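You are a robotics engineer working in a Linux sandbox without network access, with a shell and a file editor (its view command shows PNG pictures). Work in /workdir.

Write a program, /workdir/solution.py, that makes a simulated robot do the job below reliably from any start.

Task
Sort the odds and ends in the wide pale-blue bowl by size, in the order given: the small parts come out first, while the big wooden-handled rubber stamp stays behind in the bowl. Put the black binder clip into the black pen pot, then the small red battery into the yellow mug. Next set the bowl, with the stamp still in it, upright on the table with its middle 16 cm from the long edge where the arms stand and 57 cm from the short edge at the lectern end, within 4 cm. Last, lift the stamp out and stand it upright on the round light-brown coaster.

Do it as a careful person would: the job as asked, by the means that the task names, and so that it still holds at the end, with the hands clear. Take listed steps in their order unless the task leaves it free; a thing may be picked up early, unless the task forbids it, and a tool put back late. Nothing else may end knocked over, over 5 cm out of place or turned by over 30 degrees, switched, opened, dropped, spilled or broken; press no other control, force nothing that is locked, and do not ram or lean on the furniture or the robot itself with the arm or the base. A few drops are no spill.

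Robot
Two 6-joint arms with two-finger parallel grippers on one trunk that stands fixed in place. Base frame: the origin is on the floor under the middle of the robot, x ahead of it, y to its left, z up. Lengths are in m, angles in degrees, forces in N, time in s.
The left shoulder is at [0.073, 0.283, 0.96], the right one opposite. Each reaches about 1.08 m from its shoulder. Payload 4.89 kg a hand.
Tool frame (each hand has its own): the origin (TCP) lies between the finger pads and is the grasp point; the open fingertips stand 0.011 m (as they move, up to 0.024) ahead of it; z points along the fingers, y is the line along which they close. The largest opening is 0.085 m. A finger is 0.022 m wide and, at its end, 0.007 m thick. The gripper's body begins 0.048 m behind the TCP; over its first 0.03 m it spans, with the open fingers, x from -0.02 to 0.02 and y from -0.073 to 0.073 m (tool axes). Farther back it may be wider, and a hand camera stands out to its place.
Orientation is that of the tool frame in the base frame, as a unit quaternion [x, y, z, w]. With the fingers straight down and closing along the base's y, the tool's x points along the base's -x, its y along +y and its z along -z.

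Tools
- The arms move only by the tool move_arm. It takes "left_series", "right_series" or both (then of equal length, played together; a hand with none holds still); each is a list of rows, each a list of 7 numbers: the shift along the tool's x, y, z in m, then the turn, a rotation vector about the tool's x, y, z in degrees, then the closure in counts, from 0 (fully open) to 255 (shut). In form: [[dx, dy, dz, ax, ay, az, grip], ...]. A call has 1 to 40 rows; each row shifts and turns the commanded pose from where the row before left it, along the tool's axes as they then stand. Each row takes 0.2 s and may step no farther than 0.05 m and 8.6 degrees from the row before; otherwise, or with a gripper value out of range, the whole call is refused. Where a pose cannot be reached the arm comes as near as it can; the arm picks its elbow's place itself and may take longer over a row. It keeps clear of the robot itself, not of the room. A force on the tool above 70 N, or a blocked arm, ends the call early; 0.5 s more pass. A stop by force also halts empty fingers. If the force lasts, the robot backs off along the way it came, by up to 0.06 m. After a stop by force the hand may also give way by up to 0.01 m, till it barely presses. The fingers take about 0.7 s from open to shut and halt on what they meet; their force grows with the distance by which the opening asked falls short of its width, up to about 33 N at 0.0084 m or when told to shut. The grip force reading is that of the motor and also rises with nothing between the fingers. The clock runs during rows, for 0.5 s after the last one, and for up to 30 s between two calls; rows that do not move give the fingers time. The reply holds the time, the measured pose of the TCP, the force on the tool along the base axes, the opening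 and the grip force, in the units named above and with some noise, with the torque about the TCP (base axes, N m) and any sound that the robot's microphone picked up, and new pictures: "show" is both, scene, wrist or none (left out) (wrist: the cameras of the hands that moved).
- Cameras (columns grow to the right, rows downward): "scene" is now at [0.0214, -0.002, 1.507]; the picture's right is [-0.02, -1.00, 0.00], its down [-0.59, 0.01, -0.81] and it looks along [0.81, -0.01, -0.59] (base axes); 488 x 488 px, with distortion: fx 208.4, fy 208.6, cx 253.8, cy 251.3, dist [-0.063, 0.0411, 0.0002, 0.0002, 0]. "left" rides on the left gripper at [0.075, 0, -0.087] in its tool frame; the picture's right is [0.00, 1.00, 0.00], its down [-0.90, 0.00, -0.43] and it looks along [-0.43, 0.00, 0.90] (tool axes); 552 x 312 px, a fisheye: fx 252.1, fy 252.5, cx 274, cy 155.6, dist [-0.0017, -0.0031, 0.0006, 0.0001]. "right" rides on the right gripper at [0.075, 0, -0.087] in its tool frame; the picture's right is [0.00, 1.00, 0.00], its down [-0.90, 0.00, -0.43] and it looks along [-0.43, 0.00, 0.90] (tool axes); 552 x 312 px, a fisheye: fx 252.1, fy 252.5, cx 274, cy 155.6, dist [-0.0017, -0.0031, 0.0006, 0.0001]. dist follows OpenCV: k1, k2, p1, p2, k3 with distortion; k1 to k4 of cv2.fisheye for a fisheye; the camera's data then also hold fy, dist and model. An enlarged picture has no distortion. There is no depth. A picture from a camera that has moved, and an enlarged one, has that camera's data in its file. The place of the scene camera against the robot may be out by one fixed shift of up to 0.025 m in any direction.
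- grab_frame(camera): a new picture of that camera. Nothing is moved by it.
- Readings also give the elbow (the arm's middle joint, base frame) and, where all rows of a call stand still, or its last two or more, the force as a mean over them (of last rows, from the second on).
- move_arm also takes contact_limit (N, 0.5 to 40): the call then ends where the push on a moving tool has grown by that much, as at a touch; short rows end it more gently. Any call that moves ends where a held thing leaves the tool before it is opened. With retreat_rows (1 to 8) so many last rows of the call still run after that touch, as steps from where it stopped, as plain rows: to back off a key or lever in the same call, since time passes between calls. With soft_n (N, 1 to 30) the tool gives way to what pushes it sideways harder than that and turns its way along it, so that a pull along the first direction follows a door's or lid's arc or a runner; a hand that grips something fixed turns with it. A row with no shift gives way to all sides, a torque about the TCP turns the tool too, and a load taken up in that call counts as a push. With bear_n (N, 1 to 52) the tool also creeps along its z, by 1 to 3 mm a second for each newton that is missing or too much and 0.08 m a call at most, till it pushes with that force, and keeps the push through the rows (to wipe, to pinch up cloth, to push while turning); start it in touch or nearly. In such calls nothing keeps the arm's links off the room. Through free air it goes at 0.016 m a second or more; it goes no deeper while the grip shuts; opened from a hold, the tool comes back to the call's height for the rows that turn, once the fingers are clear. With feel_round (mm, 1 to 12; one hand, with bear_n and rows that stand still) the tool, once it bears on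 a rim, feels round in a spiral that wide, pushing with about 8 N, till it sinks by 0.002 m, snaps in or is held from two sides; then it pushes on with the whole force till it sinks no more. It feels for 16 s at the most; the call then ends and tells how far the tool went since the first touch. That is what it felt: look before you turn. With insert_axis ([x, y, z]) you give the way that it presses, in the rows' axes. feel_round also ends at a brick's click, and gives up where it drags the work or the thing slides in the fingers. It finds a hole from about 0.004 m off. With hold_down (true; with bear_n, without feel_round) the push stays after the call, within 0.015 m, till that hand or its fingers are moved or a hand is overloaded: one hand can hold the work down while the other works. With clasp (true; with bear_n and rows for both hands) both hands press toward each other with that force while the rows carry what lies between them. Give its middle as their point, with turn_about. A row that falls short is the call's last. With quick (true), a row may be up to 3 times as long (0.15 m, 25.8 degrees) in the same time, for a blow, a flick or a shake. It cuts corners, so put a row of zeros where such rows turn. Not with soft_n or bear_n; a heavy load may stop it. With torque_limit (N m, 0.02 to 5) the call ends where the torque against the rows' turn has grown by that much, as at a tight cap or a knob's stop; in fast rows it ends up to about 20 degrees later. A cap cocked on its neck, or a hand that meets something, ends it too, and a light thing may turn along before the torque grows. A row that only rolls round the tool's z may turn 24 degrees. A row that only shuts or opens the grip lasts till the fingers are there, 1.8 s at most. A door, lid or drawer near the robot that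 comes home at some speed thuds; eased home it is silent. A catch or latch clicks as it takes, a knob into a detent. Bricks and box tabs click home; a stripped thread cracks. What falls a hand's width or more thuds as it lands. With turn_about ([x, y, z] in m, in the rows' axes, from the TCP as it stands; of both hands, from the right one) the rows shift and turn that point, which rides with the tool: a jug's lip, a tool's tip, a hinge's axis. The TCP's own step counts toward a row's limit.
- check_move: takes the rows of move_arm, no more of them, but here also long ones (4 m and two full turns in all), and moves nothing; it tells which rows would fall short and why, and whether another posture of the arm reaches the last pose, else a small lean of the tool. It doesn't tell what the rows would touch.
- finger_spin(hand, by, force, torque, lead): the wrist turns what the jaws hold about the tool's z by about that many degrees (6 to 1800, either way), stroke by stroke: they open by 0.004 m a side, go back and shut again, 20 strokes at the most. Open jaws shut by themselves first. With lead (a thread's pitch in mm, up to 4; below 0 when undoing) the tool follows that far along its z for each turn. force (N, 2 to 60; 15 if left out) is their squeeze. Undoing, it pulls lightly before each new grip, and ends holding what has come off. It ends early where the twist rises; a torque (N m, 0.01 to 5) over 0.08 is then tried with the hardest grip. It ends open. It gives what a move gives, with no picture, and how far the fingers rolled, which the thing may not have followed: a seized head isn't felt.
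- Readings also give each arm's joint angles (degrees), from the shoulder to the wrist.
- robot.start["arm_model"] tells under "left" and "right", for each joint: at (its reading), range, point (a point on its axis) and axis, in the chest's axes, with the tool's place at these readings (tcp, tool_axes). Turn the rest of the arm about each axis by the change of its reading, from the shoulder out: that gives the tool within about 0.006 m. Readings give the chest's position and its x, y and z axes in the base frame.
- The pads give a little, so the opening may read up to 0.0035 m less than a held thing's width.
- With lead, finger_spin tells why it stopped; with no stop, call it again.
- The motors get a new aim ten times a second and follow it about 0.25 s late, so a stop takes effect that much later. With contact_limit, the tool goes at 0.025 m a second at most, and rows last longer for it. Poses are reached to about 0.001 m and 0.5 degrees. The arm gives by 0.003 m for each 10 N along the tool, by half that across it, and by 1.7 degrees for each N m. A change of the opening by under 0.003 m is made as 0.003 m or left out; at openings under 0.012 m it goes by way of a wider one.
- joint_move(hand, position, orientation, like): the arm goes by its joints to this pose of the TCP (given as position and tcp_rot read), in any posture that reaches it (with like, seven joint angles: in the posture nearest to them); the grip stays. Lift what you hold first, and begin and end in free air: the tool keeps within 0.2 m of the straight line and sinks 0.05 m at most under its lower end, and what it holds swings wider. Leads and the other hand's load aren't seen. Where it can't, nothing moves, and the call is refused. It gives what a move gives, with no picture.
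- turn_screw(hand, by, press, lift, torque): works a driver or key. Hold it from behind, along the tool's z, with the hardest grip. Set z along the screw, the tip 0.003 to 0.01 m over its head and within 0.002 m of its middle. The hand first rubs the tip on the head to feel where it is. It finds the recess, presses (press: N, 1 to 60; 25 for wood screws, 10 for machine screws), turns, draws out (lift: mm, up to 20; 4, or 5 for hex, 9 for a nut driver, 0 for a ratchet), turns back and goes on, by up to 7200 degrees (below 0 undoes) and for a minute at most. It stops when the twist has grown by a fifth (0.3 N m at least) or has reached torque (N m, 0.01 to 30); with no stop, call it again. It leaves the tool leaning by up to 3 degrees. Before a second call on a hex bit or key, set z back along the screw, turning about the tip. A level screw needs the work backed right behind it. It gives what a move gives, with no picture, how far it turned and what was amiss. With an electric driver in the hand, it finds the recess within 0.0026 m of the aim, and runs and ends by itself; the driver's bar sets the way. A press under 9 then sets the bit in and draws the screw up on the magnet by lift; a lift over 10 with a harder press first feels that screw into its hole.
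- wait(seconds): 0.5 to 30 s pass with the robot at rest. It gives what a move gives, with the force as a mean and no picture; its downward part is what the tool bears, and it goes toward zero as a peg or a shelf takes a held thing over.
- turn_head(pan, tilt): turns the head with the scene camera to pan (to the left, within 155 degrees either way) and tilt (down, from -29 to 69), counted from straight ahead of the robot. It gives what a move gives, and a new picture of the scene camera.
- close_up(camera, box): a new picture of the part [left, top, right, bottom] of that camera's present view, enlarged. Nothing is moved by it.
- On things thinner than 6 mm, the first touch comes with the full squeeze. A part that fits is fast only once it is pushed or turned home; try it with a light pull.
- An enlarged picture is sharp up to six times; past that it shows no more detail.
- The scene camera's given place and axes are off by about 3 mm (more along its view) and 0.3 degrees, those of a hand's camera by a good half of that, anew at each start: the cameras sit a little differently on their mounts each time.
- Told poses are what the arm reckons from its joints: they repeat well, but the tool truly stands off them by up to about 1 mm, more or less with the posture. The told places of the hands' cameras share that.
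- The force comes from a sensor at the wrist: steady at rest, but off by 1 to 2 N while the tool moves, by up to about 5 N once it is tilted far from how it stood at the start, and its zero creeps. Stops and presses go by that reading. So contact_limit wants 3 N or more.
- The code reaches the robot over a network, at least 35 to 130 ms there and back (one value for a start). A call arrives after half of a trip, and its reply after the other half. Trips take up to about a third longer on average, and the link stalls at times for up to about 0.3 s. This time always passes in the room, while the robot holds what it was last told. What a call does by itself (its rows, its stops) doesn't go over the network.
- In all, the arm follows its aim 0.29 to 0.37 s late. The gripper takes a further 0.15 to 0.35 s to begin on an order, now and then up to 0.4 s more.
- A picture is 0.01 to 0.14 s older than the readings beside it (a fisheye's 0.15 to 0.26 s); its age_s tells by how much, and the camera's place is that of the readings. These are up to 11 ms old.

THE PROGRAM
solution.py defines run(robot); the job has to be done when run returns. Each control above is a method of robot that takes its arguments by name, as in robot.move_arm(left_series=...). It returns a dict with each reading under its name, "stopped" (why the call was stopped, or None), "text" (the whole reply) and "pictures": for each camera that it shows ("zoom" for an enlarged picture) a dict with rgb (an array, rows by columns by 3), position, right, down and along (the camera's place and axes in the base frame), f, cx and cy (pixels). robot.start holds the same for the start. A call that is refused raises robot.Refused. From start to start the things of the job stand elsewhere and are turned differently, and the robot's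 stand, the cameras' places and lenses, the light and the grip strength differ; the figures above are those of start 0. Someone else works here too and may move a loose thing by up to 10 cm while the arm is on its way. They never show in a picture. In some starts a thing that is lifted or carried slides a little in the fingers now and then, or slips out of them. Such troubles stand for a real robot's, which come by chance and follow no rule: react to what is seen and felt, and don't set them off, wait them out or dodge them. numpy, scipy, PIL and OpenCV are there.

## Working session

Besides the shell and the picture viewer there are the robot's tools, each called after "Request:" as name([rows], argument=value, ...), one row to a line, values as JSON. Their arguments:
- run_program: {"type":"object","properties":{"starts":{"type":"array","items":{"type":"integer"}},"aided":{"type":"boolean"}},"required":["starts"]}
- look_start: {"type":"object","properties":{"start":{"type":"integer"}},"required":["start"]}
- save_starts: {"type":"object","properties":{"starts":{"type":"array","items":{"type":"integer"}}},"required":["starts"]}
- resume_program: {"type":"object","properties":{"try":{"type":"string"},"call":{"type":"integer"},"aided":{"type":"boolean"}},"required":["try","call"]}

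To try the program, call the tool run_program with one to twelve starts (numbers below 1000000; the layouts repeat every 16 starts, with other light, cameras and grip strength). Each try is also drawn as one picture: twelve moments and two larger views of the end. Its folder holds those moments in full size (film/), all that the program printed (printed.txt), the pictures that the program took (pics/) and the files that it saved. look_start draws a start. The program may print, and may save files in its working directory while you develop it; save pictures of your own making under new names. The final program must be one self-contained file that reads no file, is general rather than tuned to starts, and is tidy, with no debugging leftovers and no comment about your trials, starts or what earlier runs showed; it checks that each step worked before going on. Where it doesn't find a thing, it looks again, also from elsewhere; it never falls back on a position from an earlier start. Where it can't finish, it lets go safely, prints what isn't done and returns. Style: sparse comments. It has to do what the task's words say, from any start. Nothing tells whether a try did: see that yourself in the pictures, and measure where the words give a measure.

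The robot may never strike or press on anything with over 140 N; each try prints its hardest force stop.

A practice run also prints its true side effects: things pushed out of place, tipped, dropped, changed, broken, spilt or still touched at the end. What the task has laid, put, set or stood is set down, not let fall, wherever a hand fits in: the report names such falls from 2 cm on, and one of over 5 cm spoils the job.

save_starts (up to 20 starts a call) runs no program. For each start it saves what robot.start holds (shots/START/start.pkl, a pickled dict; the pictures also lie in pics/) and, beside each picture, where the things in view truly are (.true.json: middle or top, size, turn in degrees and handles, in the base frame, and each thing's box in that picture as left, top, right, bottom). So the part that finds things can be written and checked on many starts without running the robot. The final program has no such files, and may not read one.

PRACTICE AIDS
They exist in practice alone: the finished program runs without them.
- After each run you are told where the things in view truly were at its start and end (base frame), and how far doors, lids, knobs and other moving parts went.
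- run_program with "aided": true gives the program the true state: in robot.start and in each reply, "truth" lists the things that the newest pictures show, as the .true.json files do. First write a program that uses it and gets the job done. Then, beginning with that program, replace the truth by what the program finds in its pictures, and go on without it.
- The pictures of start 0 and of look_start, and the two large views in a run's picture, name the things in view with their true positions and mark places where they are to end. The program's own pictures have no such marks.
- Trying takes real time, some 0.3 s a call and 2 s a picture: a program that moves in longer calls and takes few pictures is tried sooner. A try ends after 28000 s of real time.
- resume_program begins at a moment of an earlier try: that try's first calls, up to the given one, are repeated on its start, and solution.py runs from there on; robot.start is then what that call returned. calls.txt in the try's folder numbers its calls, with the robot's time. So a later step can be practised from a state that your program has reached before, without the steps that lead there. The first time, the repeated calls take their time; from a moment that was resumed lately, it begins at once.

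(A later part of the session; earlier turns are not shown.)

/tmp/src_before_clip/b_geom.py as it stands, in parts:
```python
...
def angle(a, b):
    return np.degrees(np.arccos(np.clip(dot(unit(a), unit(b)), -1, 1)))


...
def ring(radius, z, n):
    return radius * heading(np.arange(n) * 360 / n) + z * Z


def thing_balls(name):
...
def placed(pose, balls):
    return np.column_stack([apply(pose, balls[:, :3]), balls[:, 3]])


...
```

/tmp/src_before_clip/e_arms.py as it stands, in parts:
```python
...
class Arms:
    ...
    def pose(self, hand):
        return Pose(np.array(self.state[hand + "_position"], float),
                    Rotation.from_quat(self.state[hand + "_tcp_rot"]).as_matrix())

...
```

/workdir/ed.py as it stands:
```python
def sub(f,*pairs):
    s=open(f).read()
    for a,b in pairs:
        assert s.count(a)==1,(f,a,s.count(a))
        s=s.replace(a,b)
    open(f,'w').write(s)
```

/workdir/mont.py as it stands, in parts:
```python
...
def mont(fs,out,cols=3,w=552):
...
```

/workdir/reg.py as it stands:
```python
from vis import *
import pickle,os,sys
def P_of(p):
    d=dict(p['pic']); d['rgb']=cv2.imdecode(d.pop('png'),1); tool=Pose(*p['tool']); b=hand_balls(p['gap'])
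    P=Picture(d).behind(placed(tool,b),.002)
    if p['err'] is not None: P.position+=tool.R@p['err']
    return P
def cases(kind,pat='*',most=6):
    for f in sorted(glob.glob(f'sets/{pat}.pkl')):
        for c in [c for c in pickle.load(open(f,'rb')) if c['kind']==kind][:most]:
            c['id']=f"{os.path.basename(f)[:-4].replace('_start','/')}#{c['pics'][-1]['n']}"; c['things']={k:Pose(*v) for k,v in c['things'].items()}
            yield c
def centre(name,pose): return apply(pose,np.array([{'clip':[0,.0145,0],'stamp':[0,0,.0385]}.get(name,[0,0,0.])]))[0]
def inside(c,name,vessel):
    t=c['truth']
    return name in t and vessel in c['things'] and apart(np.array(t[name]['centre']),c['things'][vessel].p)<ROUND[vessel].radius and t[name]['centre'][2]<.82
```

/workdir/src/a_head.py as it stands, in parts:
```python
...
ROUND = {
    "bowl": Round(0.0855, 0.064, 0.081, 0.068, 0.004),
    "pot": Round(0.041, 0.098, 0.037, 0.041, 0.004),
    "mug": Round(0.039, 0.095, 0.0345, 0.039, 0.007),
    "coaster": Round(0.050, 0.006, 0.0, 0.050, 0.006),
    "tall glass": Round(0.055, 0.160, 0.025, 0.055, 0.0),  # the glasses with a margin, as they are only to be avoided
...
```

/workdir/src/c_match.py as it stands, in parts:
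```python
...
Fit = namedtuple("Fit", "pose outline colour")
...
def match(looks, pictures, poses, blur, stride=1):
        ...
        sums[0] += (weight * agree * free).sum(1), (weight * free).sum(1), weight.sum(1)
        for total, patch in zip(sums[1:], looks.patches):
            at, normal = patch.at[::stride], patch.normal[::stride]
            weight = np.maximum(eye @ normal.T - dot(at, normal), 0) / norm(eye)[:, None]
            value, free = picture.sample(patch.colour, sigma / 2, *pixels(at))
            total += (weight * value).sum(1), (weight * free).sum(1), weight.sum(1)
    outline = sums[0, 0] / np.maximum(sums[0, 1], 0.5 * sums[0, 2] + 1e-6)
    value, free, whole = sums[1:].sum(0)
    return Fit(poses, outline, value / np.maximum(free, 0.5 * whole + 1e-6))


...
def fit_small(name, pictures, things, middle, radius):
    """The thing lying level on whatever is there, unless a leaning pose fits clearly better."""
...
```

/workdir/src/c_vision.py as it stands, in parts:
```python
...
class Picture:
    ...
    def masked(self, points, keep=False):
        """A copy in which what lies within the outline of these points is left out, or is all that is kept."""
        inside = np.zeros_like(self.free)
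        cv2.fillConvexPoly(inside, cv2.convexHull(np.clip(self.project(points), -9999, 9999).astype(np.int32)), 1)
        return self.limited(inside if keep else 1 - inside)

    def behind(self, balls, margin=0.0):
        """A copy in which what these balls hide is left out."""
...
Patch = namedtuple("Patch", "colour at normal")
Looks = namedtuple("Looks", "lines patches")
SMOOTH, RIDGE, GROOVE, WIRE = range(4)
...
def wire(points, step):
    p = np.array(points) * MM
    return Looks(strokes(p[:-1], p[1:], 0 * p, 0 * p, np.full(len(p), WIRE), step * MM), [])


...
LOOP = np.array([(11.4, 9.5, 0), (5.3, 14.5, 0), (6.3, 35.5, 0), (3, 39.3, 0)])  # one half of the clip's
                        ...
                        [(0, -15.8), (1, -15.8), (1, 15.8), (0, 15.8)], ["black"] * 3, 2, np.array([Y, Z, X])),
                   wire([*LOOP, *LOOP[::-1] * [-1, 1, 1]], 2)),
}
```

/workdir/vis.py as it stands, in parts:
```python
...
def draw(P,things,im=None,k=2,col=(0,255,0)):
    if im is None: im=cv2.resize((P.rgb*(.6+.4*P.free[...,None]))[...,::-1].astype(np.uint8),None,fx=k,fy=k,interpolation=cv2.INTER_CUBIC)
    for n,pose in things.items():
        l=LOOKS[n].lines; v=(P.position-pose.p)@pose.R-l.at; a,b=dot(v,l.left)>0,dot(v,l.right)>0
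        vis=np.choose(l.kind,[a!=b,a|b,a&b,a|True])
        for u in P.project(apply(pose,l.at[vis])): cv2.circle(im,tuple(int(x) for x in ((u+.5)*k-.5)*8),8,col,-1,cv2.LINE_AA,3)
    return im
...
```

```bash
cd /workdir; cat src/f_job.py; cat src/dev_log.py src/dev_fault.py src/dev_drop.py
```

```text
# ---------------------------------------------------------------- the job

STEPS = {"clip": "the binder clip is not in the pen pot", "battery": "the battery is not in the mug",
         "bowl": "the bowl is not in its place", "stamp": "the stamp does not stand on the coaster"}
DETOUR = {"pot": "bowl", "mug": "bowl", "coaster": "spare"}
CARRY_HEIGHTS = {"clip": (0.12, 0.17), "battery": (0.12, 0.17),
                 "bowl": (0.03, 0.06, 0.125, 0.17), "stamp": (0.028, 0.05, 0.08, 0.12, 0.17)}
LIFT = {"bowl": 0.03, "stamp": 0.03}
YAWS = turn(Z, np.arange(0, 360, 10.0))
TRIES = 9


class Job:
    def __init__(self, robot):
        self.arms = Arms(robot)
        self.scout = Scout(robot, self.arms)
        self.things = self.scout.things
        self.finished, self.missed, self.pushed = set(), [], []
        self.grasp = self.way_out = self.doubted = self.spare = None

    def work(self):
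        self.scout.survey()
        for name in [*STEPS, "bowl"]:
            self.see_to(name)
            if name == "battery":
                self.spare = self.things["bowl"].p

    def see_to(self, name):
        """Looks, and acts, until the thing is seen to be where it belongs."""
        if name not in self.finished:
            self.look_ahead(name)
        self.finished.discard(name)
        for attempt in range(TRIES + 1):
            self.locate(name)
            strayed = name == "bowl" and "stamp" not in self.finished and not self.scout.is_in("stamp", "bowl")
            if self.in_place(name) and not strayed:
                self.finished.add(name)
                return
            if attempt == TRIES:
                raise Stuck(f"the {name} could not be moved")
            if name == "stamp" and not self.in_place("bowl"):
                self.see_to("bowl")
            elif strayed:
                self.bring("stamp", "bowl")
            else:
                self.bring(name, TARGET[name])

    def goal(self):
        return apply(self.scout.table, np.array([[FROM_LONG_EDGE, -FROM_SHORT_EDGE, 0]]))[0]

    def in_place(self, name):
        pose = self.things[name]
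        if name == "bowl":
            return apart(pose.p, self.goal()) < 0.028
        if name == "stamp":
            return angle(pose.R[:, 2], Z) < 10 and apart(pose.p, self.things["coaster"].p) < 0.022
        return self.scout.is_in(name, TARGET[name])

    def hand_for(self, name):
        ends = [self.things[n].p for n in (name if name in self.things else "bowl", TARGET[name]) if n in self.things]
        return nearer_hand(np.mean(ends if len(ends) == 2 else [*ends, self.goal()], 0))

    def look_ahead(self, name):
        if name == "bowl":
            picture = self.scout.look(self.hand_for(name), self.goal(), 0.34, 0.22)
            for other in self.things.keys() & set(TARGET.values()):
                self.scout.notice(other, picture, self.things[other].p, 0.11)
        else:
            self.scout.find_round(self.hand_for(name), TARGET[name])

    def locate(self, name):
        hand = self.hand_for(name)
        if name != "bowl":
            self.scout.find_small(hand, name)
        elif "stamp" in self.finished:
            self.scout.find_round(hand, name)
        else:
            inside = self.scout.is_in("stamp", "bowl")
            self.scout.find_small(hand, "stamp")
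            if not inside:
                self.scout.find_round(hand, name)

    def aim(self, name, target):
        if target in ("pot", "mug"):
            return Aim(target, None, 0, 0)
        if target == "table":
            poses = spread(disc(self.goal(), 0.02, 0.01), UPRIGHT[None])
            return Aim(target, poses, 250 * apart(poses.p, self.goal()), 0.03)
        if target == "spare":
            return self.righting
        floor = on_table(self.things[target].p, ROUND[target].floor)
        if target == "coaster":
            return Aim(target, spread(floor[None], YAWS), 0, 0.025)
        poses = lying(name, disc(floor, 0.025, 0.025), resting(name))
        return Aim(target, poses, angle(poses.R[..., 2], Z) / 30, 0.09)

    @cached_property
    def righting(self):
        """A fallen stamp is stood up where the bowl was, or first laid there so that it can be."""
        upright = Aim("spare", spread(self.spare[None], YAWS), 0, 0.04)
        laid = lying("stamp", self.spare[None], resting("stamp")[::2])
        laid = pick_out(laid, laid.R[:, 2, 2] < 0.5)
        onward = [self.choose("stamp", upright, {**self.things, "stamp": pose})[0] for pose in map(Pose, *laid)]
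        poses = Pose(*map(np.concatenate, zip(upright.poses, laid, Pose(laid.p, laid.R @ turn(Z, 180.0)))))
        return Aim("spare", poses, np.concatenate([np.zeros(len(YAWS)), 13 - np.array(onward * 2)]), 0.04)

    def choose(self, name, aim, things):
        """The grasp that is best both for taking the thing and for putting it down, after its score."""
        best, first = (-np.inf, None), self.hand_for(name)
        strange = apart(things[name].p, self.spare) if aim.target == "spare" else 0  # unknown things may stand near
        for hand in sorted(SIDE, key=lambda other: other != first):
            for grasp in plan_grasps(hand, name, things, pinches(name, things[name]), 500 if aim.poses else 6, self.missed):
                if aim.poses and grasp.score + BEST_PLACE - np.min(aim.costs) <= best[0]:
                    break
                place = plan_placing(name, grasp, compose(inverse(grasp.pose), things[name]), things, aim)
                if place:
                    risk = 2 * (hand != first) + strange * max(angle(grasp.pose.R[:, 2], -Z) - 15, 0) / 2
                    risk += Rotation.from_matrix(grasp.pose.R.T @ place.pose.R).magnitude() / 3
                    best = max(best, (grasp.score + place.score - risk, grasp), key=lambda choice: choice[0])
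        return best

    def plan(self, name, target):
        """The aim and the grasp; what lies awkwardly is first put where it can be taken anew."""
        fallen = target == "coaster" and angle(self.things[name].R[:, 2], Z) > 20
        aim = self.aim(name, "spare" if fallen else target)
        _, grasp = self.choose(name, aim, self.things)
        if aim.target in DETOUR and (not grasp or grasp.score < 0):
            detour = self.aim(name, DETOUR[aim.target])
            _, other = self.choose(name, detour, self.things)
            if other and (not grasp or other.score > grasp.score + 3):
                return detour, other
        return aim, grasp

    def way_to_free(self, name, grasp):
        """A nudge, if a small thing lies too close to a wall or to the stamp to be taken well."""
        misses = sum(norm(pose.p - self.things[name].p) < 0.04 for pose in self.missed)
        if name in ("bowl", "stamp") or (grasp and grasp.score > 1 + 2 * misses):
            return None
        movable = self.scout.within("bowl") if self.scout.is_in(name, "bowl") else [name]
        options = [nudge for thing in movable for nudge in nudges(thing, self.things, self.scout.on_top, self.pushed)]
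        nudge = plan_nudge(self.hand_for(name), name, self.things, options)
        return nudge if nudge and (not grasp or nudge.score > grasp.score - 2 * misses) else None

    def bring(self, name, target):
        aim, grasp = self.plan(name, target)
        nudge = self.way_to_free(name, grasp)
        self.grasp = nudge.press if nudge else grasp
        try:
            if nudge:
                (self.move_aside if nudge.name == "stamp" else self.push)(nudge)
            elif grasp:
                self.take(name, grasp, 0.078 if name == "stamp" and self.scout.is_in(name, "bowl") else LIFT.get(name))
                self.deliver(name, aim, grasp)
        except Lost as lost:
            self.fell(*lost.args)
        except Setback:
            pass
        self.back_off()

    def fell(self, name, pose):
        self.scout.put(name, Pose(on_table(pose.p), UPRIGHT if name == "bowl" else pose.R))

    def unmoved(self, hand, names):
        """Whether the hand, from where it is, sees the things where they were."""
        first = names[0]
        picture = self.scout.eyes.from_hand(hand, middle_of(first, self.things[first]), 0.1)
        unsure = 0.004 * (self.scout.eyes.error[hand] is None)
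        for name in names:
            pose = self.things[name]
            fit = refine(LOOKS[name], [self.scout.clear_view(name, picture)], single(pose), 0.004, SLIDES)
            there = credible(name, fit, 0.7) if name in SOLID else fit.outline > 0.32
            if not there or apart(fit.pose.p, pose.p) > (0.003 if name in SOLID else 0.005) + unsure:
                return False
        return True

    def approach(self, name, grasp):
        hand, pose = grasp.hand, self.things[name]
        self.arms.open(hand, grasp.gap)
        if not self.scout.go(hand, grasp.hover):
            self.missed.append(grasp.pose)
            raise Setback
        confirmed = self.doubted is not None and norm(self.doubted.p - pose.p) < 0.003
        if not confirmed and not self.unmoved(hand, ["bowl", name] if self.scout.is_in(name, "bowl") else [name]):
            self.doubted = pose
            raise Setback
        self.way_out = grasp.hover

    def move_aside(self, nudge):
        """Shifts the stamp within the bowl, just clear of its floor."""
        grasp, self.missed = nudge.press, []
        self.take(nudge.name, grasp, nudge.lift)
        there = compose(nudge.motion, grasp.pose)
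        self.arms.feel(grasp.hand, shifted(there, nudge.lift * Z))
        self.set_down(grasp, there)

    def push(self, nudge):
        arms, name, press, hand = self.arms, nudge.name, nudge.press, nudge.press.hand
        self.approach(name, press)
        self.missed, self.pushed = [], [*self.pushed, press.pose]
        arms.feel(hand, shifted(press.pose, 0.006 * press.pose.R[:, 2]), 3.0)
        if norm(arms.pose(hand).p - press.pose.p) < 0.01:
            arms.follow(hand, [shifted(arms.pose(hand), nudge.lift * Z)])
            end = compose(nudge.motion, arms.pose(hand))
            arms.feel(hand, shifted(end, 0.004 * unit(end.p - arms.pose(hand).p)), 8.0)
            self.things[name] = compose(nudge.motion, self.things[name])
            self.way_out = compose(compose(arms.pose(hand), inverse(press.pose)), press.hover)

    def take(self, name, grasp, lift):
        arms, hand, pose = self.arms, grasp.hand, self.things[name]
        self.approach(name, grasp)
        arms.feel(hand, grasp.pose)
        if norm(arms.pose(hand).p - grasp.pose.p) < 0.003:
            arms.shut(hand, grasp.width)
            if max(0.0015, 0.8 * grasp.width - 0.003) < arms.gap(hand) < grasp.width + 0.004:
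                arms.load[hand] = Load(name, compose(inverse(arms.pose(hand)), pose), arms.gap(hand))
                arms.follow(hand, [shifted(grasp.pose, lift * Z) if lift else grasp.hover], 0.02)
                self.way_out = None
                return
        self.missed.append(grasp.pose)
        raise Setback

    def carry(self, hand, goal):
        """Slowly and no higher than need be: past the bowl's rim, the stamp comes down to the table at once."""
        name, held, _ = self.arms.load[hand]
        here, bowl, heights = self.arms.pose(hand), self.things["bowl"].p, CARRY_HEIGHTS[name]
        stamp, things = compose(here, held), self.scout.obstacles(hand)
        leaving = name == "stamp" and stamp.R[2, 2] > 0.9 and apart(here.p, bowl) < 0.08 and apart(goal.p, bowl) > 0.2
        for veer in (0.0, 20.0, -20.0, 40.0, -40.0) if leaving else ():
            outside = on_table(bowl + 0.145 * turn(Z, veer) @ unit(on_table(goal.p) - bowl), heights[0])
            low = shifted(here, outside - stamp.p)
            room = min(clearance(low, self.arms.balls(hand), things), wrist_clearance(hand, low, things))
            if room > 0.018 and posture(hand, low).slack > 0:
                self.scout.go(hand, low, heights[2:], 0.022)
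                break
        return self.scout.go(hand, goal, heights, 0.022)

    def deliver(self, name, aim, grasp):
        hand, target = grasp.hand, aim.target
        sure = target not in ROUND
        for _ in range(4):
            place = plan_placing(name, grasp, self.arms.load[hand].held, self.things, aim)
            if not place or not self.carry(hand, place.hover):
                return
            if sure or self.unmoved(hand, [target]):
                if self.set_down(grasp, place.pose) if aim.poses else self.insert(grasp, place):
                    return
                self.arms.follow(hand, [place.hover], 0.02)
            if target in ROUND:
                before = self.things[target]
                self.scout.find_round(hand, target)
                aim, sure = self.aim(name, target), apart(self.things[target].p, before.p) < 0.004

    def insert(self, grasp, place):
        self.way_out, self.grasp = place.hover, grasp._replace(gap=grasp.width + RELEASE)  # wider, the fingers would jam
        self.arms.feel(grasp.hand, place.pose, 3.0)
        if norm(self.arms.pose(grasp.hand).p - place.pose.p) > 0.012:
            return False
        self.release(grasp.hand, self.grasp.gap)
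        return True

    def set_down(self, grasp, pose):
        """Lowers the thing until it is borne; it may hang lower in the fingers than it did."""
        arms, hand, name = self.arms, grasp.hand, self.arms.load[grasp.hand].name
        for _ in range(4):
            before = arms.pose(hand).p[2]
            touched = arms.feel(hand, shifted(pose, -0.012 * Z), 3.5)
            now = arms.pose(hand).p[2]
            if not touched or now < pose.p[2] + 0.004 or before - now < 0.002:
                break
        if now > pose.p[2] + 0.034:
            return False
        self.way_out = withdrawn(name, arms.pose(hand), hand_balls(grasp.gap))
        self.release(hand, grasp.gap)
        return True

    def release(self, hand, gap):
        load = self.arms.load[hand]
        pose = compose(self.arms.pose(hand), load.held)
        self.arms.open(hand, gap)
        self.scout.put(load.name, Pose(on_table(pose.p), UPRIGHT) if load.name == "bowl" else pose)

    def back_off(self):
        """Puts back what is still held, and takes the hand out of the way."""
        if not self.grasp:
            return
        grasp, hand = self.grasp, self.grasp.hand
        if self.arms.load[hand]:
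            try:
                self.carry(hand, shifted(grasp.pose, 0.03 * Z))
                self.set_down(grasp, grasp.pose)
            except Lost as lost:
                self.fell(*lost.args)
        if self.arms.grip[hand] == SHUT:
            self.arms.open(hand, grasp.gap)
        if self.way_out:
            self.arms.follow(hand, [self.way_out], 0.02)
        self.arms.open(hand, WIDE_OPEN)
        self.grasp = self.way_out = None


def run(robot):
    job = Job(robot)
    try:
        job.work()
    except (Stuck, robot.Refused) as trouble:
        print(f"Stopped: {trouble}.")
        job.back_off()
    for hand in SIDE:
        job.scout.park(hand)
    left = [text for name, text in STEPS.items() if name not in job.finished]
    print("Not done: " + "; ".join(left) + "." if left else "All done.")
import pickle as _pickle, time as _time, builtins as _b
_out = []
def _log(*a):
    if not _out: _out.append(open('out.txt', 'w'))
    _b.print(*a, file=_out[0], flush=True)
def _r(v, k=1e3, n=1): return np.round(np.asarray(v, float) * k, n).tolist()
class _Spy:
    def __init__(self, robot):
        self._r = robot; self.Refused = robot.Refused; self.start = robot.start; self._n = 0; self.tag = ''; self.t = 0
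        self._f = open('log.pkl', 'wb'); self.truth = {}; self.job = None; self._keep('start', {}, robot.start)
    def _keep(self, name, kw, r):
        short = {'binder clip':'clip','pen pot':'pot','rechargeable cell':'battery','rinsing bowl':'bowl','rubber stamp':'stamp','water glass':'glass','meeting table':'table'}
        self.t = r.get('t', self.t)
        for t in r.get('truth') or []:
            n = short.get(t['name'], t['name'])
            if 'centre' in t and n in self.truth and np.linalg.norm(np.subtract(self.truth[n]['centre'], t['centre'])) > .003:
                _log('   ~ truth', n, self.truth[n]['centre'], '->', t['centre'], t.get('yaw'), t.get('tilt'), 'call', self._n)
            self.truth[n] = t
        if r.get('stopped'): _log('   ~ stopped', self._n, r['stopped'][:110])
        for l in r.get('text', '').split('\n'):
            if 'sound' in l or 'heard' in l or 'out of reach' in l: _log('   ~', self._n, l[:160])
        _pickle.dump(dict(n=self._n, call=name, kw=kw, tag=self.tag, reply={k: v for k, v in r.items() if k != 'pictures'},
                          pics={c: {k: v for k, v in p.items() if k != 'rgb'} | {'png': cv2.imencode('.png', p['rgb'])[1]} for c, p in (r.get('pictures') or {}).items()},
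                          truth=dict(self.truth), things={k: tuple(v) for k, v in self.job.things.items()} if self.job else {},
                          error=dict(self.job.scout.eyes.error) if self.job else {}), self._f); self._f.flush()
    def __getattr__(self, name):
        def call(**kw):
            r = getattr(self._r, name)(**kw); self._n += 1; self._keep(name, kw, r); return r
        return call
_spy = []
def _err(name, pose):
    t = _spy[0].truth.get(name)
    if not t: return ''
    if name == 'table': return 'rel top %s yaw %.1f' % (_r((pose.p - t['top'])[:2]), np.degrees(np.arctan2(pose.R[1, 0], pose.R[0, 0])))
    c = np.array(t['centre']); p = apply(pose, np.array([{'clip': [0, .0145, 0], 'stamp': [0, 0, .0385]}.get(name, [0, 0, 0.])]))[0]
    if name == 'mug': c = c - .0185 * heading(t['yaw'])
    return 'err %s' % _r((p - c)[:3 if name in SOLID else 2])
_credible = credible
def credible(name, fit, share=1.0):
    ok = _credible(name, fit, share)
    line = (name, 'none') if fit is None else (name, 'ok ' if ok else 'NO ', '%.2f %.2f' % fit[1:], _r(fit.pose.p, 1, 3), 'tilt %.0f' % angle(fit.pose.R[:, 2], Z) if name in SOLID else '', _err(name, fit.pose))
    if line != getattr(credible, 'last', None): _log('      ', _spy[0]._n, *line)
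    credible.last = line
    return ok
def _wrap(cls, name, show=lambda r: ''):
    f = getattr(cls, name)
    def g(self, *a, **k):
        text = name + ' ' + ' '.join(x for x in a if isinstance(x, str)); old = _spy[0].tag; _spy[0].tag = text
        _log('%5.1f #%d' % (_spy[0].t, _spy[0]._n), text); t0 = _time.process_time()
        try: r = f(self, *a, **k)
        except Exception as e:
            _log('   !!', text, type(e).__name__, e if isinstance(e, Stuck) else ''); raise
        finally: _spy[0].tag = old
        s = show(r) if show(r) else ''
        if s: _log('    ->', text, s, 'cpu %.1f' % (_time.process_time() - t0))
        return r
    setattr(cls, name, g)
for _n in ('find_table', 'find_round', 'look_into_bowl', 'look_into', 'look_at', 'survey'): _wrap(Scout, _n)
for _n in ('take', 'push', 'move_aside', 'deliver', 'back_off', 'look_ahead', 'fell'): _wrap(Job, _n)
for _n in ('unmoved', 'insert', 'set_down'): _wrap(Job, _n, lambda r: '' if r else 'FALSE')
_choose = Job.choose
def _choose2(self, name, aim, things):
    t0 = _time.process_time(); s, g = _choose(self, name, aim, things)
    if things is self.things: _log('    -> choose', name, aim.target, 'NONE' if g is None else '%s score %.1f/%.1f at %s z %s w %.3f' % (g.hand, g.score, s, _r(g.pose.p, 1, 3), _r(g.pose.R[:, 2], 1, 2), g.width), 'cpu %.1f' % (_time.process_time() - t0))
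    return s, g
Job.choose = _choose2
_free = Job.way_to_free
def _free2(self, name, grasp):
    t0 = _time.process_time(); d = _free(self, name, grasp)
    if d: _log('    -> choose drag', d.name, d.press.hand, 'score %.1f/%.1f' % (d.press.score, d.score), 'z', _r(d.press.pose.R[:, 2], 1, 2), 'by', _r(compose(d.motion, self.things[d.name]).p - self.things[d.name].p), 'twist %.0f' % np.degrees(np.arctan2(d.motion.R[1, 0], d.motion.R[0, 0])), 'lift', d.lift, 'cpu %.1f' % (_time.process_time() - t0))
    return d
Job.way_to_free = _free2
_cal = Eyes.calibrate
def _calibrate(self, hand, *a):
    _cal(self, hand, *a); _log('    calibrated', hand, None if self.error[hand] is None else _r(self.error[hand]))
Eyes.calibrate = _calibrate
_shut = Arms.shut
def _shut2(self, hand, width):
    _shut(self, hand, width); _log('    shut', self.gap(hand))
Arms.shut = _shut2
_init = Job.__init__
def _init2(self, robot):
    _init(self, robot); robot.job = self
Job.__init__ = _init2
_run = run
def run(robot):
    _spy[:] = [_Spy(robot)]; _out.clear(); t0 = _time.process_time()
    try: _run(_spy[0])
    finally: _log('end t', _spy[0].t, 'calls', _spy[0]._n, 'cpu %.0f' % (_time.process_time() - t0))
_DROPS = ['clip', 'battery', 'bowl', 'stamp']; _SHIFTS = []; _SALT = 2
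_fault = {}
_send = Arms.send
def _send2(self, hand, rows, **options):
    load = self.load[hand]; rng = _fault['rng']
    if load and load.name in _fault['drops'] and _spy[0].tag.startswith('deliver') and not options and len(rows) > 6:
        k = int(rng.integers(3, len(rows) - 2)); _fault['drops'].remove(load.name)
        wide = int(SHUT * (1 - (load.gap + (0.03 if load.name == 'bowl' else 0.012)) / WIDE_OPEN))
        _log('   FAULT drop', load.name, k, len(rows))
        self.state = self.robot.move_arm(**{hand + '_series': rows[:k - 2] + [r[:6] + [wide] for r in rows[k - 2:k + 1]] + [[0] * 6 + [wide]] * 2})
        self.load[hand] = None
        raise Lost(load.name, compose(self.pose(hand), load.held))
    return _send(self, hand, rows, **options)
Arms.send = _send2
_plan = Job.plan
def _plan2(self, name, target):
    for n in (name, target):
        if n in _fault['shifts']:
            _fault['shifts'].remove(n); rng = _fault['rng']
            by = heading(rng.uniform(0, 360)) * (rng.uniform(.03, .1) if n in ROUND else rng.uniform(.005, .03))
            _log('   FAULT shift', n, _r(by)); self.scout.put(n, shifted(self.things[n], by)); break
    return _plan(self, name, target)
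Job.plan = _plan2
_run2 = run
def run(robot):
    seed = int(abs(robot.start['pictures']['scene']['position'][0]) * 1e5 + robot.start['pictures']['scene']['f'] * 10) + _SALT
    _fault.update(rng=np.random.default_rng(seed), drops=list(_DROPS), shifts=list(_SHIFTS))
    _run2(robot)
_SALT = 1; _OVER = 'bowl'
_fault = {}
_deliver = Job.deliver
def _deliver2(self, name, aim, grasp):
    rng = _fault['rng']; hand = grasp.hand; arms = self.arms
    if name in _fault['drops'] and aim.target == TARGET[name]:
        _fault['drops'].remove(name); load = arms.load[hand]
        over = _OVER if _OVER != 'target' else TARGET[name]
        r = .06 * np.sqrt(rng.uniform()) if over == 'bowl' else rng.uniform(.045, .07)
        for _ in range(30):
            spot = on_table(self.things[over].p + heading(rng.uniform(0, 360)) * r, .125 if over == 'bowl' else .15)
            goal = Pose(spot, turn(Z, rng.uniform(-90, 90)) @ DOWN)
            if posture(hand, goal).slack > .005: break
        self.scout.go(hand, goal, (0.11, .17))
        _log('   FAULT drop', name, _r(spot))
        arms.state = arms.robot.move_arm(**{hand + '_series': [[0] * 6 + [int(SHUT * (1 - (load.gap + .012) / WIDE_OPEN))]] * 4}); arms.load[hand] = None
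        raise Lost(name, compose(arms.pose(hand), load.held))
    return _deliver(self, name, aim, grasp)
Job.deliver = _deliver2
def _work(self):
    seed = int(abs(self.arms.robot.start['pictures']['scene']['position'][0]) * 1e5 + self.arms.robot.start['pictures']['scene']['f'] * 10) + _SALT
    _fault.update(rng=np.random.default_rng(seed), drops=['clip', 'clip', 'battery', 'battery'])
    self.scout.survey(); self.see_to('clip'); self.see_to('battery')
Job.work = _work
TRIES = 11
```

```bash
cd /workdir; cat > /tmp/e.py <<'E'
from ed import sub
sub('src/c_vision.py',
 ('Looks = namedtuple("Looks", "lines patches")','Looks = namedtuple("Looks", "lines patches plenty", defaults=[1.0])  # plenty: more of its colour counts no higher'),
 ('''                   wire([*LOOP, *LOOP[::-1] * [-1, 1, 1]], 2)),''','''                   wire([*LOOP, *LOOP[::-1] * [-1, 1, 1]], 2))._replace(plenty=0.7),  # glare turns its flanks grey'''))
sub('src/c_match.py',
 ('return Fit(poses, outline, value / np.maximum(free, 0.5 * whole + 1e-6))','return Fit(poses, outline, np.minimum(value / np.maximum(free, 0.5 * whole + 1e-6), looks.plenty))'))
E
PYTHONPATH=. python /tmp/e.py; ./build.sh; cat t28.py t28s.py t32.py; cat vis.py | head -60
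```

```text
1647 solution.py
# clip model variants on logged cases
from reg import *
var=sys.argv[1]
ax=np.array([Y,Z,X]); w=15.8; prof=[(0,-w),(1,-w),(1,w),(0,w)]
half=[(12,9.5),(5,14.5),(6.3,35.5),(3,39.3)]
loop=wire([(-x,y,0) for x,y in half]+[(x,y,0) for x,y in half[::-1]],2)
if var in 'BCDE':
    SOLID['clip']=[((0,-7.5,0),(14,1,6.2),2),((0,2,0),(14,6,4),2),((0,25,0),(5,13,0),2)]
    def resting(name):
        tips={"clip":[turn(X,-7.),turn(X,90.)],"battery":[UPRIGHT],"stamp":[UPRIGHT,turn(X,90.0),turn(Y,105.0)]}[name]
        return np.array([turn(Z,yaw)@tip for tip in tips for yaw in np.arange(0,360,15.0)])
    import vis; vis.resting=resting
    hull=[(-10.5,-8.4),(4.5,-6.5),(10,-1),(10,1),(4.5,6.5),(-10.5,8.4)]
    notch=[(-10.5,-8.4),(4.5,-6.5),(4,-3.1),(10,0),(4,3.1),(4.5,6.5),(-10.5,8.4)]
    body=loft(notch if var in'CE' else hull,prof,['black']*3,2,ax)
    if var in 'DE': body=Looks(body.lines._replace(kind=np.where(body.lines.kind==RIDGE,SMOOTH,body.lines.kind)),body.patches)
    LOOKS['clip']=joined(body,loop)
allc=[c for c in cases('bowl','01[4-9]*',most=12)]; allc=[c for i,c in enumerate(allc) if ('018' in c['id'] or '017' in c['id'] or i%4==0)]
op=[c for c in cases('open','01[4-9]*',most=12) if c['name']=='clip']
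for c in (allc+op)[int(sys.argv[2])::2]:
    Ps=[P_of(p) for p in c['pics']]; things={k:v for k,v in c['things'].items() if k not in SOLID}
    if 'clip' not in c['truth']: continue
    t=c['truth']['clip']
    if c['kind']=='bowl':
        bowl=things['bowl'].p; rim=bowl+ring(ROUND['bowl'].inner,ROUND['bowl'].height,24); Q=[p.masked(rim,keep=True) for p in Ps]
        if 'stamp' in c['things']: Q=[p.behind(placed(c['things']['stamp'],thing_balls('stamp')),.0015) for p in Q]
        f=fit_small('clip',Q,things,bowl,.066); there=inside(c,'clip','bowl')
    else:
        P=Ps[0]; ray=np.linalg.solve(P.lens,[P.rgb.shape[1]/2,P.rgb.shape[0]/2,1]); place=on_table(P.position+ray*(TABLE_Z+.02-P.position[2])/ray[2])
        f=fit_small('clip',Ps,things,place,.055); there=apart(place,np.array(t['centre']))<.06 and not inside(c,'clip','pot')
    print(c['kind'],int(there),c['id'],'%.2f %.2f %.1f'%(f.outline,f.colour,1e3*apart(centre('clip',f.pose),np.array(t['centre']))),t['tilt'],round(angle(f.pose.R[:,2],Z)),flush=True)
import numpy as np,sys
for v in sys.argv[1]:
    R=[l.split() for l in open(f'/tmp/c{v}.txt')]
    for kind in('bowl','open'):
        for t in '10':
            A=[r for r in R if r[0]==kind and r[1]==t]; A.sort(key=lambda r:float(r[3])*(1 if t=='1' else -1))
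            print(v,kind,t,len(A),'med %.2f'%np.median([float(r[3]) for r in A]),' '.join('%s/%s%s'%(r[3][1:],r[4][1:],'(%s,%s,%s)'%(r[5],r[6],r[7]) if t=='1' else '') for r in A[:7]))
from reg import *
ims=[]
for c in cases('bowl','020*',most=99):
    if c['id'] not in sys.argv[1:]: continue
    Ps=[P_of(p) for p in c['pics']]; things=c['things']; t=c['truth']['clip']
    bowl=things['bowl'].p; rim=bowl+ring(ROUND['bowl'].inner,ROUND['bowl'].height,24); Q=[p.masked(rim,keep=True).behind(placed(things['stamp'],thing_balls('stamp')),.0015) for p in Ps]
    t0=time.time(); f=fit_small('clip',Q,things,bowl,.066)
    print(c['id'],'%.2f %.2f %.1f'%(f.outline,f.colour,1e3*norm(centre('clip',f.pose)-np.array(t['centre']))),t['tilt'],round(angle(f.pose.R[:,2],Z)),'%.1fs'%(time.time()-t0),flush=True)
    for P in Ps:
        im=draw(P,{'clip':f.pose},k=2); cc=(P.project(np.array(t['centre']))*2).astype(int); im=cv2.copyMakeBorder(im,600,600,600,600,0)
        ims.append(im[cc[1]+600-200:cc[1]+600+200,cc[0]+600-200:cc[0]+600+200])
mont(ims,'v/m.png',4,400)
import resource; print(resource.getrusage(resource.RUSAGE_SELF).ru_maxrss/1e3,'MB')
import time
from data import *
from mont import mont
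for f in ['a_head','b_geom','c_vision','c_match','d_plan']: exec(open(f'/workdir/src/{f}.py').read())
from tplan import things_of
np.set_printoptions(precision=1,suppress=True,linewidth=160)
def armpose(rec,hand): 
    r=rec['reply']; return Pose(np.array(r[hand+'_position']),Rotation.from_quat(r[hand+'_tcp_rot']).as_matrix())
def picture(L,rec):
    cam=rec['kw']['camera']; hid=()
    if cam!='scene':
        for q in L[:rec['n']+1][::-1]:
            if cam+'_position' in q['reply']: break
        b=hand_balls(q['reply'][cam+'_finger_gap']); b=b[b[:,0]<.05]; hid=np.column_stack([apply(armpose(q,cam),b[:,:3]),b[:,3]])
    return Picture(pic(rec)).behind(hid,.002)
def draw(P,things,im=None,k=2,col=(0,255,0)):
    if im is None: im=cv2.resize((P.rgb*(.6+.4*P.free[...,None]))[...,::-1].astype(np.uint8),None,fx=k,fy=k,interpolation=cv2.INTER_CUBIC)
    for n,pose in things.items():
        l=LOOKS[n].lines; v=(P.position-pose.p)@pose.R-l.at; a,b=dot(v,l.left)>0,dot(v,l.right)>0
        vis=np.choose(l.kind,[a!=b,a|b,a&b,a|True])
        for u in P.project(apply(pose,l.at[vis])): cv2.circle(im,tuple(int(x) for x in ((u+.5)*k-.5)*8),8,col,-1,cv2.LINE_AA,3)
    return im
def edgeim(P):
    m=np.clip(norm(P.edges),0,1); return (np.dstack([m,m,m])*255).astype(np.uint8)
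```

Request:
run_program(starts=[32,33])

```text
start 32: the program ran to its end; ended at 246 s after 104 calls; force stops 0; side effects: none; picture: runs/021_start32/film.png
truly, at the start (base frame, m): binder clip middle [0.85, 0.038, 0.762], turned -1.0 degrees; pen pot middle [0.936, 0.173, 0.799], turned -68.0 degrees; rechargeable cell middle [0.841, -0.016, 0.761], turned 0.0 degrees; mug middle [0.743, -0.335, 0.797], turned -32.0 degrees; rinsing bowl middle [0.85, 0.0, 0.783], turned 0.0 degrees; meeting table top [0.94, -0.243, 0.75], turned 0.0 degrees; rubber stamp middle [0.881, -0.005, 0.792], turned 0.0 degrees; coaster middle [1.028, 0.041, 0.753], turned -114.0 degrees; water glass middle [0.71, 0.43, 0.81], turned 0.0 degrees; tall glass middle [0.93, -0.25, 0.825], turned 0.0 degrees
truly, at the end (base frame, m): binder clip middle [0.932, 0.174, 0.762], turned 50.0 degrees; pen pot middle [0.936, 0.173, 0.799], turned -68.0 degrees; rechargeable cell middle [0.735, -0.325, 0.764], turned -32.0 degrees; mug middle [0.743, -0.335, 0.797], turned -32.0 degrees; rinsing bowl middle [0.74, 0.215, 0.783], turned 1.0 degrees; meeting table top [0.94, -0.243, 0.75], turned 0.0 degrees; rubber stamp middle [1.031, 0.041, 0.794], turned 100.0 degrees; coaster middle [1.028, 0.041, 0.753], turned -114.0 degrees; water glass middle [0.71, 0.43, 0.81], turned 0.0 degrees
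truly, parts that move: phone stopwatch key slides from 0 (shut) to 1 (open) mm: -0 at the start, -0 to -0 on the way, -0 at the end; speech length dial turns from 0 (shut) to 180 (open) degrees: 0 at the start, 0 to 0 on the way, 0 at the end; start and stop key slides from 0 (shut) to 2 (open) mm: -0 at the start, -0 to -0 on the way, -0 at the end; reset key slides from 0 (shut) to 2 (open) mm: -0 at the start, -0 to -0 on the way, -0 at the end; timer power switch slides from 0 (shut) to 12 (open) mm: 0 at the start, 0 to 0 on the way, 0 at the end
All done.

start 33: the program ran to its end; ended at 260 s after 109 calls; force stops 0; side effects: none; picture: runs/021_start33/film.png
truly, at the start (base frame, m): binder clip middle [0.85, 0.038, 0.762], turned -1.0 degrees; pen pot middle [0.936, 0.223, 0.799], turned -140.0 degrees; rechargeable cell middle [0.841, -0.016, 0.761], turned 0.0 degrees; mug middle [0.777, -0.301, 0.797], turned -142.0 degrees; rinsing bowl middle [0.85, 0.0, 0.783], turned 0.0 degrees; meeting table top [0.94, -0.243, 0.75], turned 0.0 degrees; rubber stamp middle [0.881, -0.005, 0.792], turned 0.0 degrees; coaster middle [1.032, 0.036, 0.753], turned 173.0 degrees; water glass middle [0.71, 0.43, 0.81], turned 0.0 degrees
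truly, at the end (base frame, m): binder clip middle [0.937, 0.232, 0.762], turned 39.0 degrees; pen pot middle [0.936, 0.223, 0.799], turned -140.0 degrees; rechargeable cell middle [0.802, -0.293, 0.764], turned 158.0 degrees; mug middle [0.777, -0.301, 0.797], turned -142.0 degrees; rinsing bowl middle [0.743, 0.216, 0.783], turned 0.0 degrees; meeting table top [0.94, -0.243, 0.75], turned 0.0 degrees; rubber stamp middle [1.035, 0.036, 0.794], turned 100.0 degrees; coaster middle [1.032, 0.036, 0.753], turned 173.0 degrees; water glass middle [0.71, 0.43, 0.81], turned 0.0 degrees
truly, parts that move: phone stopwatch key slides from 0 (shut) to 1 (open) mm: -0 at the start, -0 to -0 on the way, -0 at the end; speech length dial turns from 0 (shut) to 180 (open) degrees: 0 at the start, 0 to 0 on the way, 0 at the end; timer power switch slides from 0 (shut) to 12 (open) mm: 0 at the start, 0 to 0 on the way, 0 at the end; start and stop key slides from 0 (shut) to 2 (open) mm: -0 at the start, -0 to -0 on the way, -0 at the end
All done.
```

```bash
cd /workdir; export OMP_NUM_THREADS=1; (time python t28.py F 0 > /tmp/a.txt) 2>&1 | grep real & python t28.py F 1 > /tmp/b.txt; wait; cat /tmp/a.txt /tmp/b.txt > /tmp/cF.txt; python t28s.py F
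```

```text
real	2m1.553s
F bowl 1 59 med 0.54 .33/.70(1.4,97,90) .33/.70(3.6,97,90) .35/.70(1.8,97,90) .35/.70(6.6,97,90) .37/.70(7.8,97,90) .37/.70(7.8,97,90) .38/.70(0.7,0,7)
F bowl 0 37 med 0.25 .41/.68 .36/.70 .36/.70 .34/.70 .33/.70 .33/.68 .32/.70
F open 1 60 med 0.58 .24/.57(6.6,97,90) .25/.70(51.5,166,90) .37/.70(1.4,97,90) .37/.66(6.6,97,90) .40/.70(4.9,97,90) .47/.70(1.8,166,7) .48/.70(1.9,166,7)
F open 0 11 med 0.26 .36/.70 .33/.70 .32/.70 .32/.70 .27/.70 .26/.70 .26/.70
```

```bash
cd /workdir; grep -E '^bowl 0' /tmp/cF.txt | sort -k4 -r | head -8; grep -E '^bowl 1' /tmp/cF.txt | sort -k4 | head -16; grep -E '^open 1' /tmp/cF.txt | sort -k4 | head -5; cat reg.py
```

```text
bowl 0 016/11#94 0.41 0.68 406.3 166 101
bowl 0 015/7#92 0.36 0.70 437.9 0 103
bowl 0 014/1#195 0.36 0.70 293.5 97 106
bowl 0 015/8#108 0.34 0.70 197.9 97 104
bowl 0 015/3#110 0.33 0.70 248.3 0 109
bowl 0 018/13#147 0.33 0.68 363.0 0 74
bowl 0 018/13#109 0.32 0.70 361.0 0 71
bowl 0 018/5#108 0.32 0.70 330.1 97 103
bowl 1 018/13#35 0.33 0.70 1.4 97 90
bowl 1 018/14#56 0.33 0.70 3.6 97 90
bowl 1 018/13#43 0.35 0.70 1.8 97 90
bowl 1 018/14#64 0.35 0.70 6.6 97 90
bowl 1 018/14#34 0.37 0.70 7.8 97 90
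bowl 1 018/14#42 0.37 0.70 7.8 97 90
bowl 1 018/5#18 0.38 0.70 0.7 0 7
bowl 1 018/1#76 0.42 0.70 1.9 166 7
bowl 1 018/1#121 0.43 0.70 1.4 166 7
bowl 1 018/1#169 0.44 0.70 2.0 166 7
bowl 1 018/1#61 0.44 0.70 2.0 166 7
bowl 1 014/3#20 0.44 0.70 2.1 0 7
bowl 1 018/1#20 0.45 0.70 0.4 0 7
bowl 1 017/3#20 0.45 0.70 1.2 0 7
bowl 1 018/1#106 0.45 0.70 1.3 166 7
bowl 1 016/11#18 0.45 0.70 1.7 0 7
open 1 018/14#76 0.24 0.57 6.6 97 90
open 1 014/0#93 0.25 0.70 51.5 166 90
open 1 018/14#74 0.37 0.66 6.6 97 90
open 1 018/13#61 0.37 0.70 1.4 97 90
open 1 018/14#70 0.40 0.70 4.9 97 90
from vis import *
import pickle,os,sys
def P_of(p):
    d=dict(p['pic']); d['rgb']=cv2.imdecode(d.pop('png'),1); tool=Pose(*p['tool']); b=hand_balls(p['gap'])
    P=Picture(d).behind(placed(tool,b),.002)
    if p['err'] is not None: P.position+=tool.R@p['err']
    return P
def cases(kind,pat='*',most=6):
    for f in sorted(glob.glob(f'sets/{pat}.pkl')):
        for c in [c for c in pickle.load(open(f,'rb')) if c['kind']==kind][:most]:
            c['id']=f"{os.path.basename(f)[:-4].replace('_start','/')}#{c['pics'][-1]['n']}"; c['things']={k:Pose(*v) for k,v in c['things'].items()}
            yield c
def centre(name,pose): return apply(pose,np.array([{'clip':[0,.0145,0],'stamp':[0,0,.0385]}.get(name,[0,0,0.])]))[0]
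def inside(c,name,vessel):
    t=c['truth']
    return name in t and vessel in c['things'] and apart(np.array(t[name]['centre']),c['things'][vessel].p)<ROUND[vessel].radius and t[name]['centre'][2]<.82
```

```bash
cd /workdir; cat > t33.py <<'E'
from reg import *
ims=[]
for c in cases('bowl','0*',most=99):
    if c['id'] not in sys.argv[1:]: continue
    Ps=[P_of(p) for p in c['pics']]; things=c['things']
    bowl=things['bowl'].p; rim=bowl+ring(ROUND['bowl'].inner,ROUND['bowl'].height,24); Q=[p.masked(rim,keep=True) for p in Ps]
    if 'stamp' in things: Q=[p.behind(placed(things['stamp'],thing_balls('stamp')),.0015) for p in Q]
    t0=time.time(); f=fit_small('clip',Q,things,bowl,.066)
    print(c['id'],'%.2f %.2f'%(f.outline,f.colour),round(angle(f.pose.R[:,2],Z)),'%.1fs'%(time.time()-t0),list(things),flush=True)
    for P in Q:
        ims.append(draw(P,{'clip':f.pose},k=1))
mont(ims,'v/m.png',4,400)
E
python t33.py 016/11#94 015/7#92 014/1#195 015/8#108
```

```text
014/1#195 0.36 0.70 106 2.2s ['bowl', 'mug', 'pot', 'coaster', 'tall glass', 'glass', 'stamp', 'clip']
015/7#92 0.40 0.70 105 2.2s ['bowl', 'mug', 'pot', 'coaster', 'tall glass', 'glass', 'stamp', 'clip', 'battery']
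015/8#108 0.34 0.70 104 2.1s ['bowl', 'mug', 'pot', 'coaster', 'tall glass', 'glass', 'clip', 'battery', 'stamp']
016/11#94 0.46 0.65 103 2.1s ['bowl', 'mug', 'pot', 'coaster', 'tall glass', 'glass', 'clip', 'battery', 'stamp']
```

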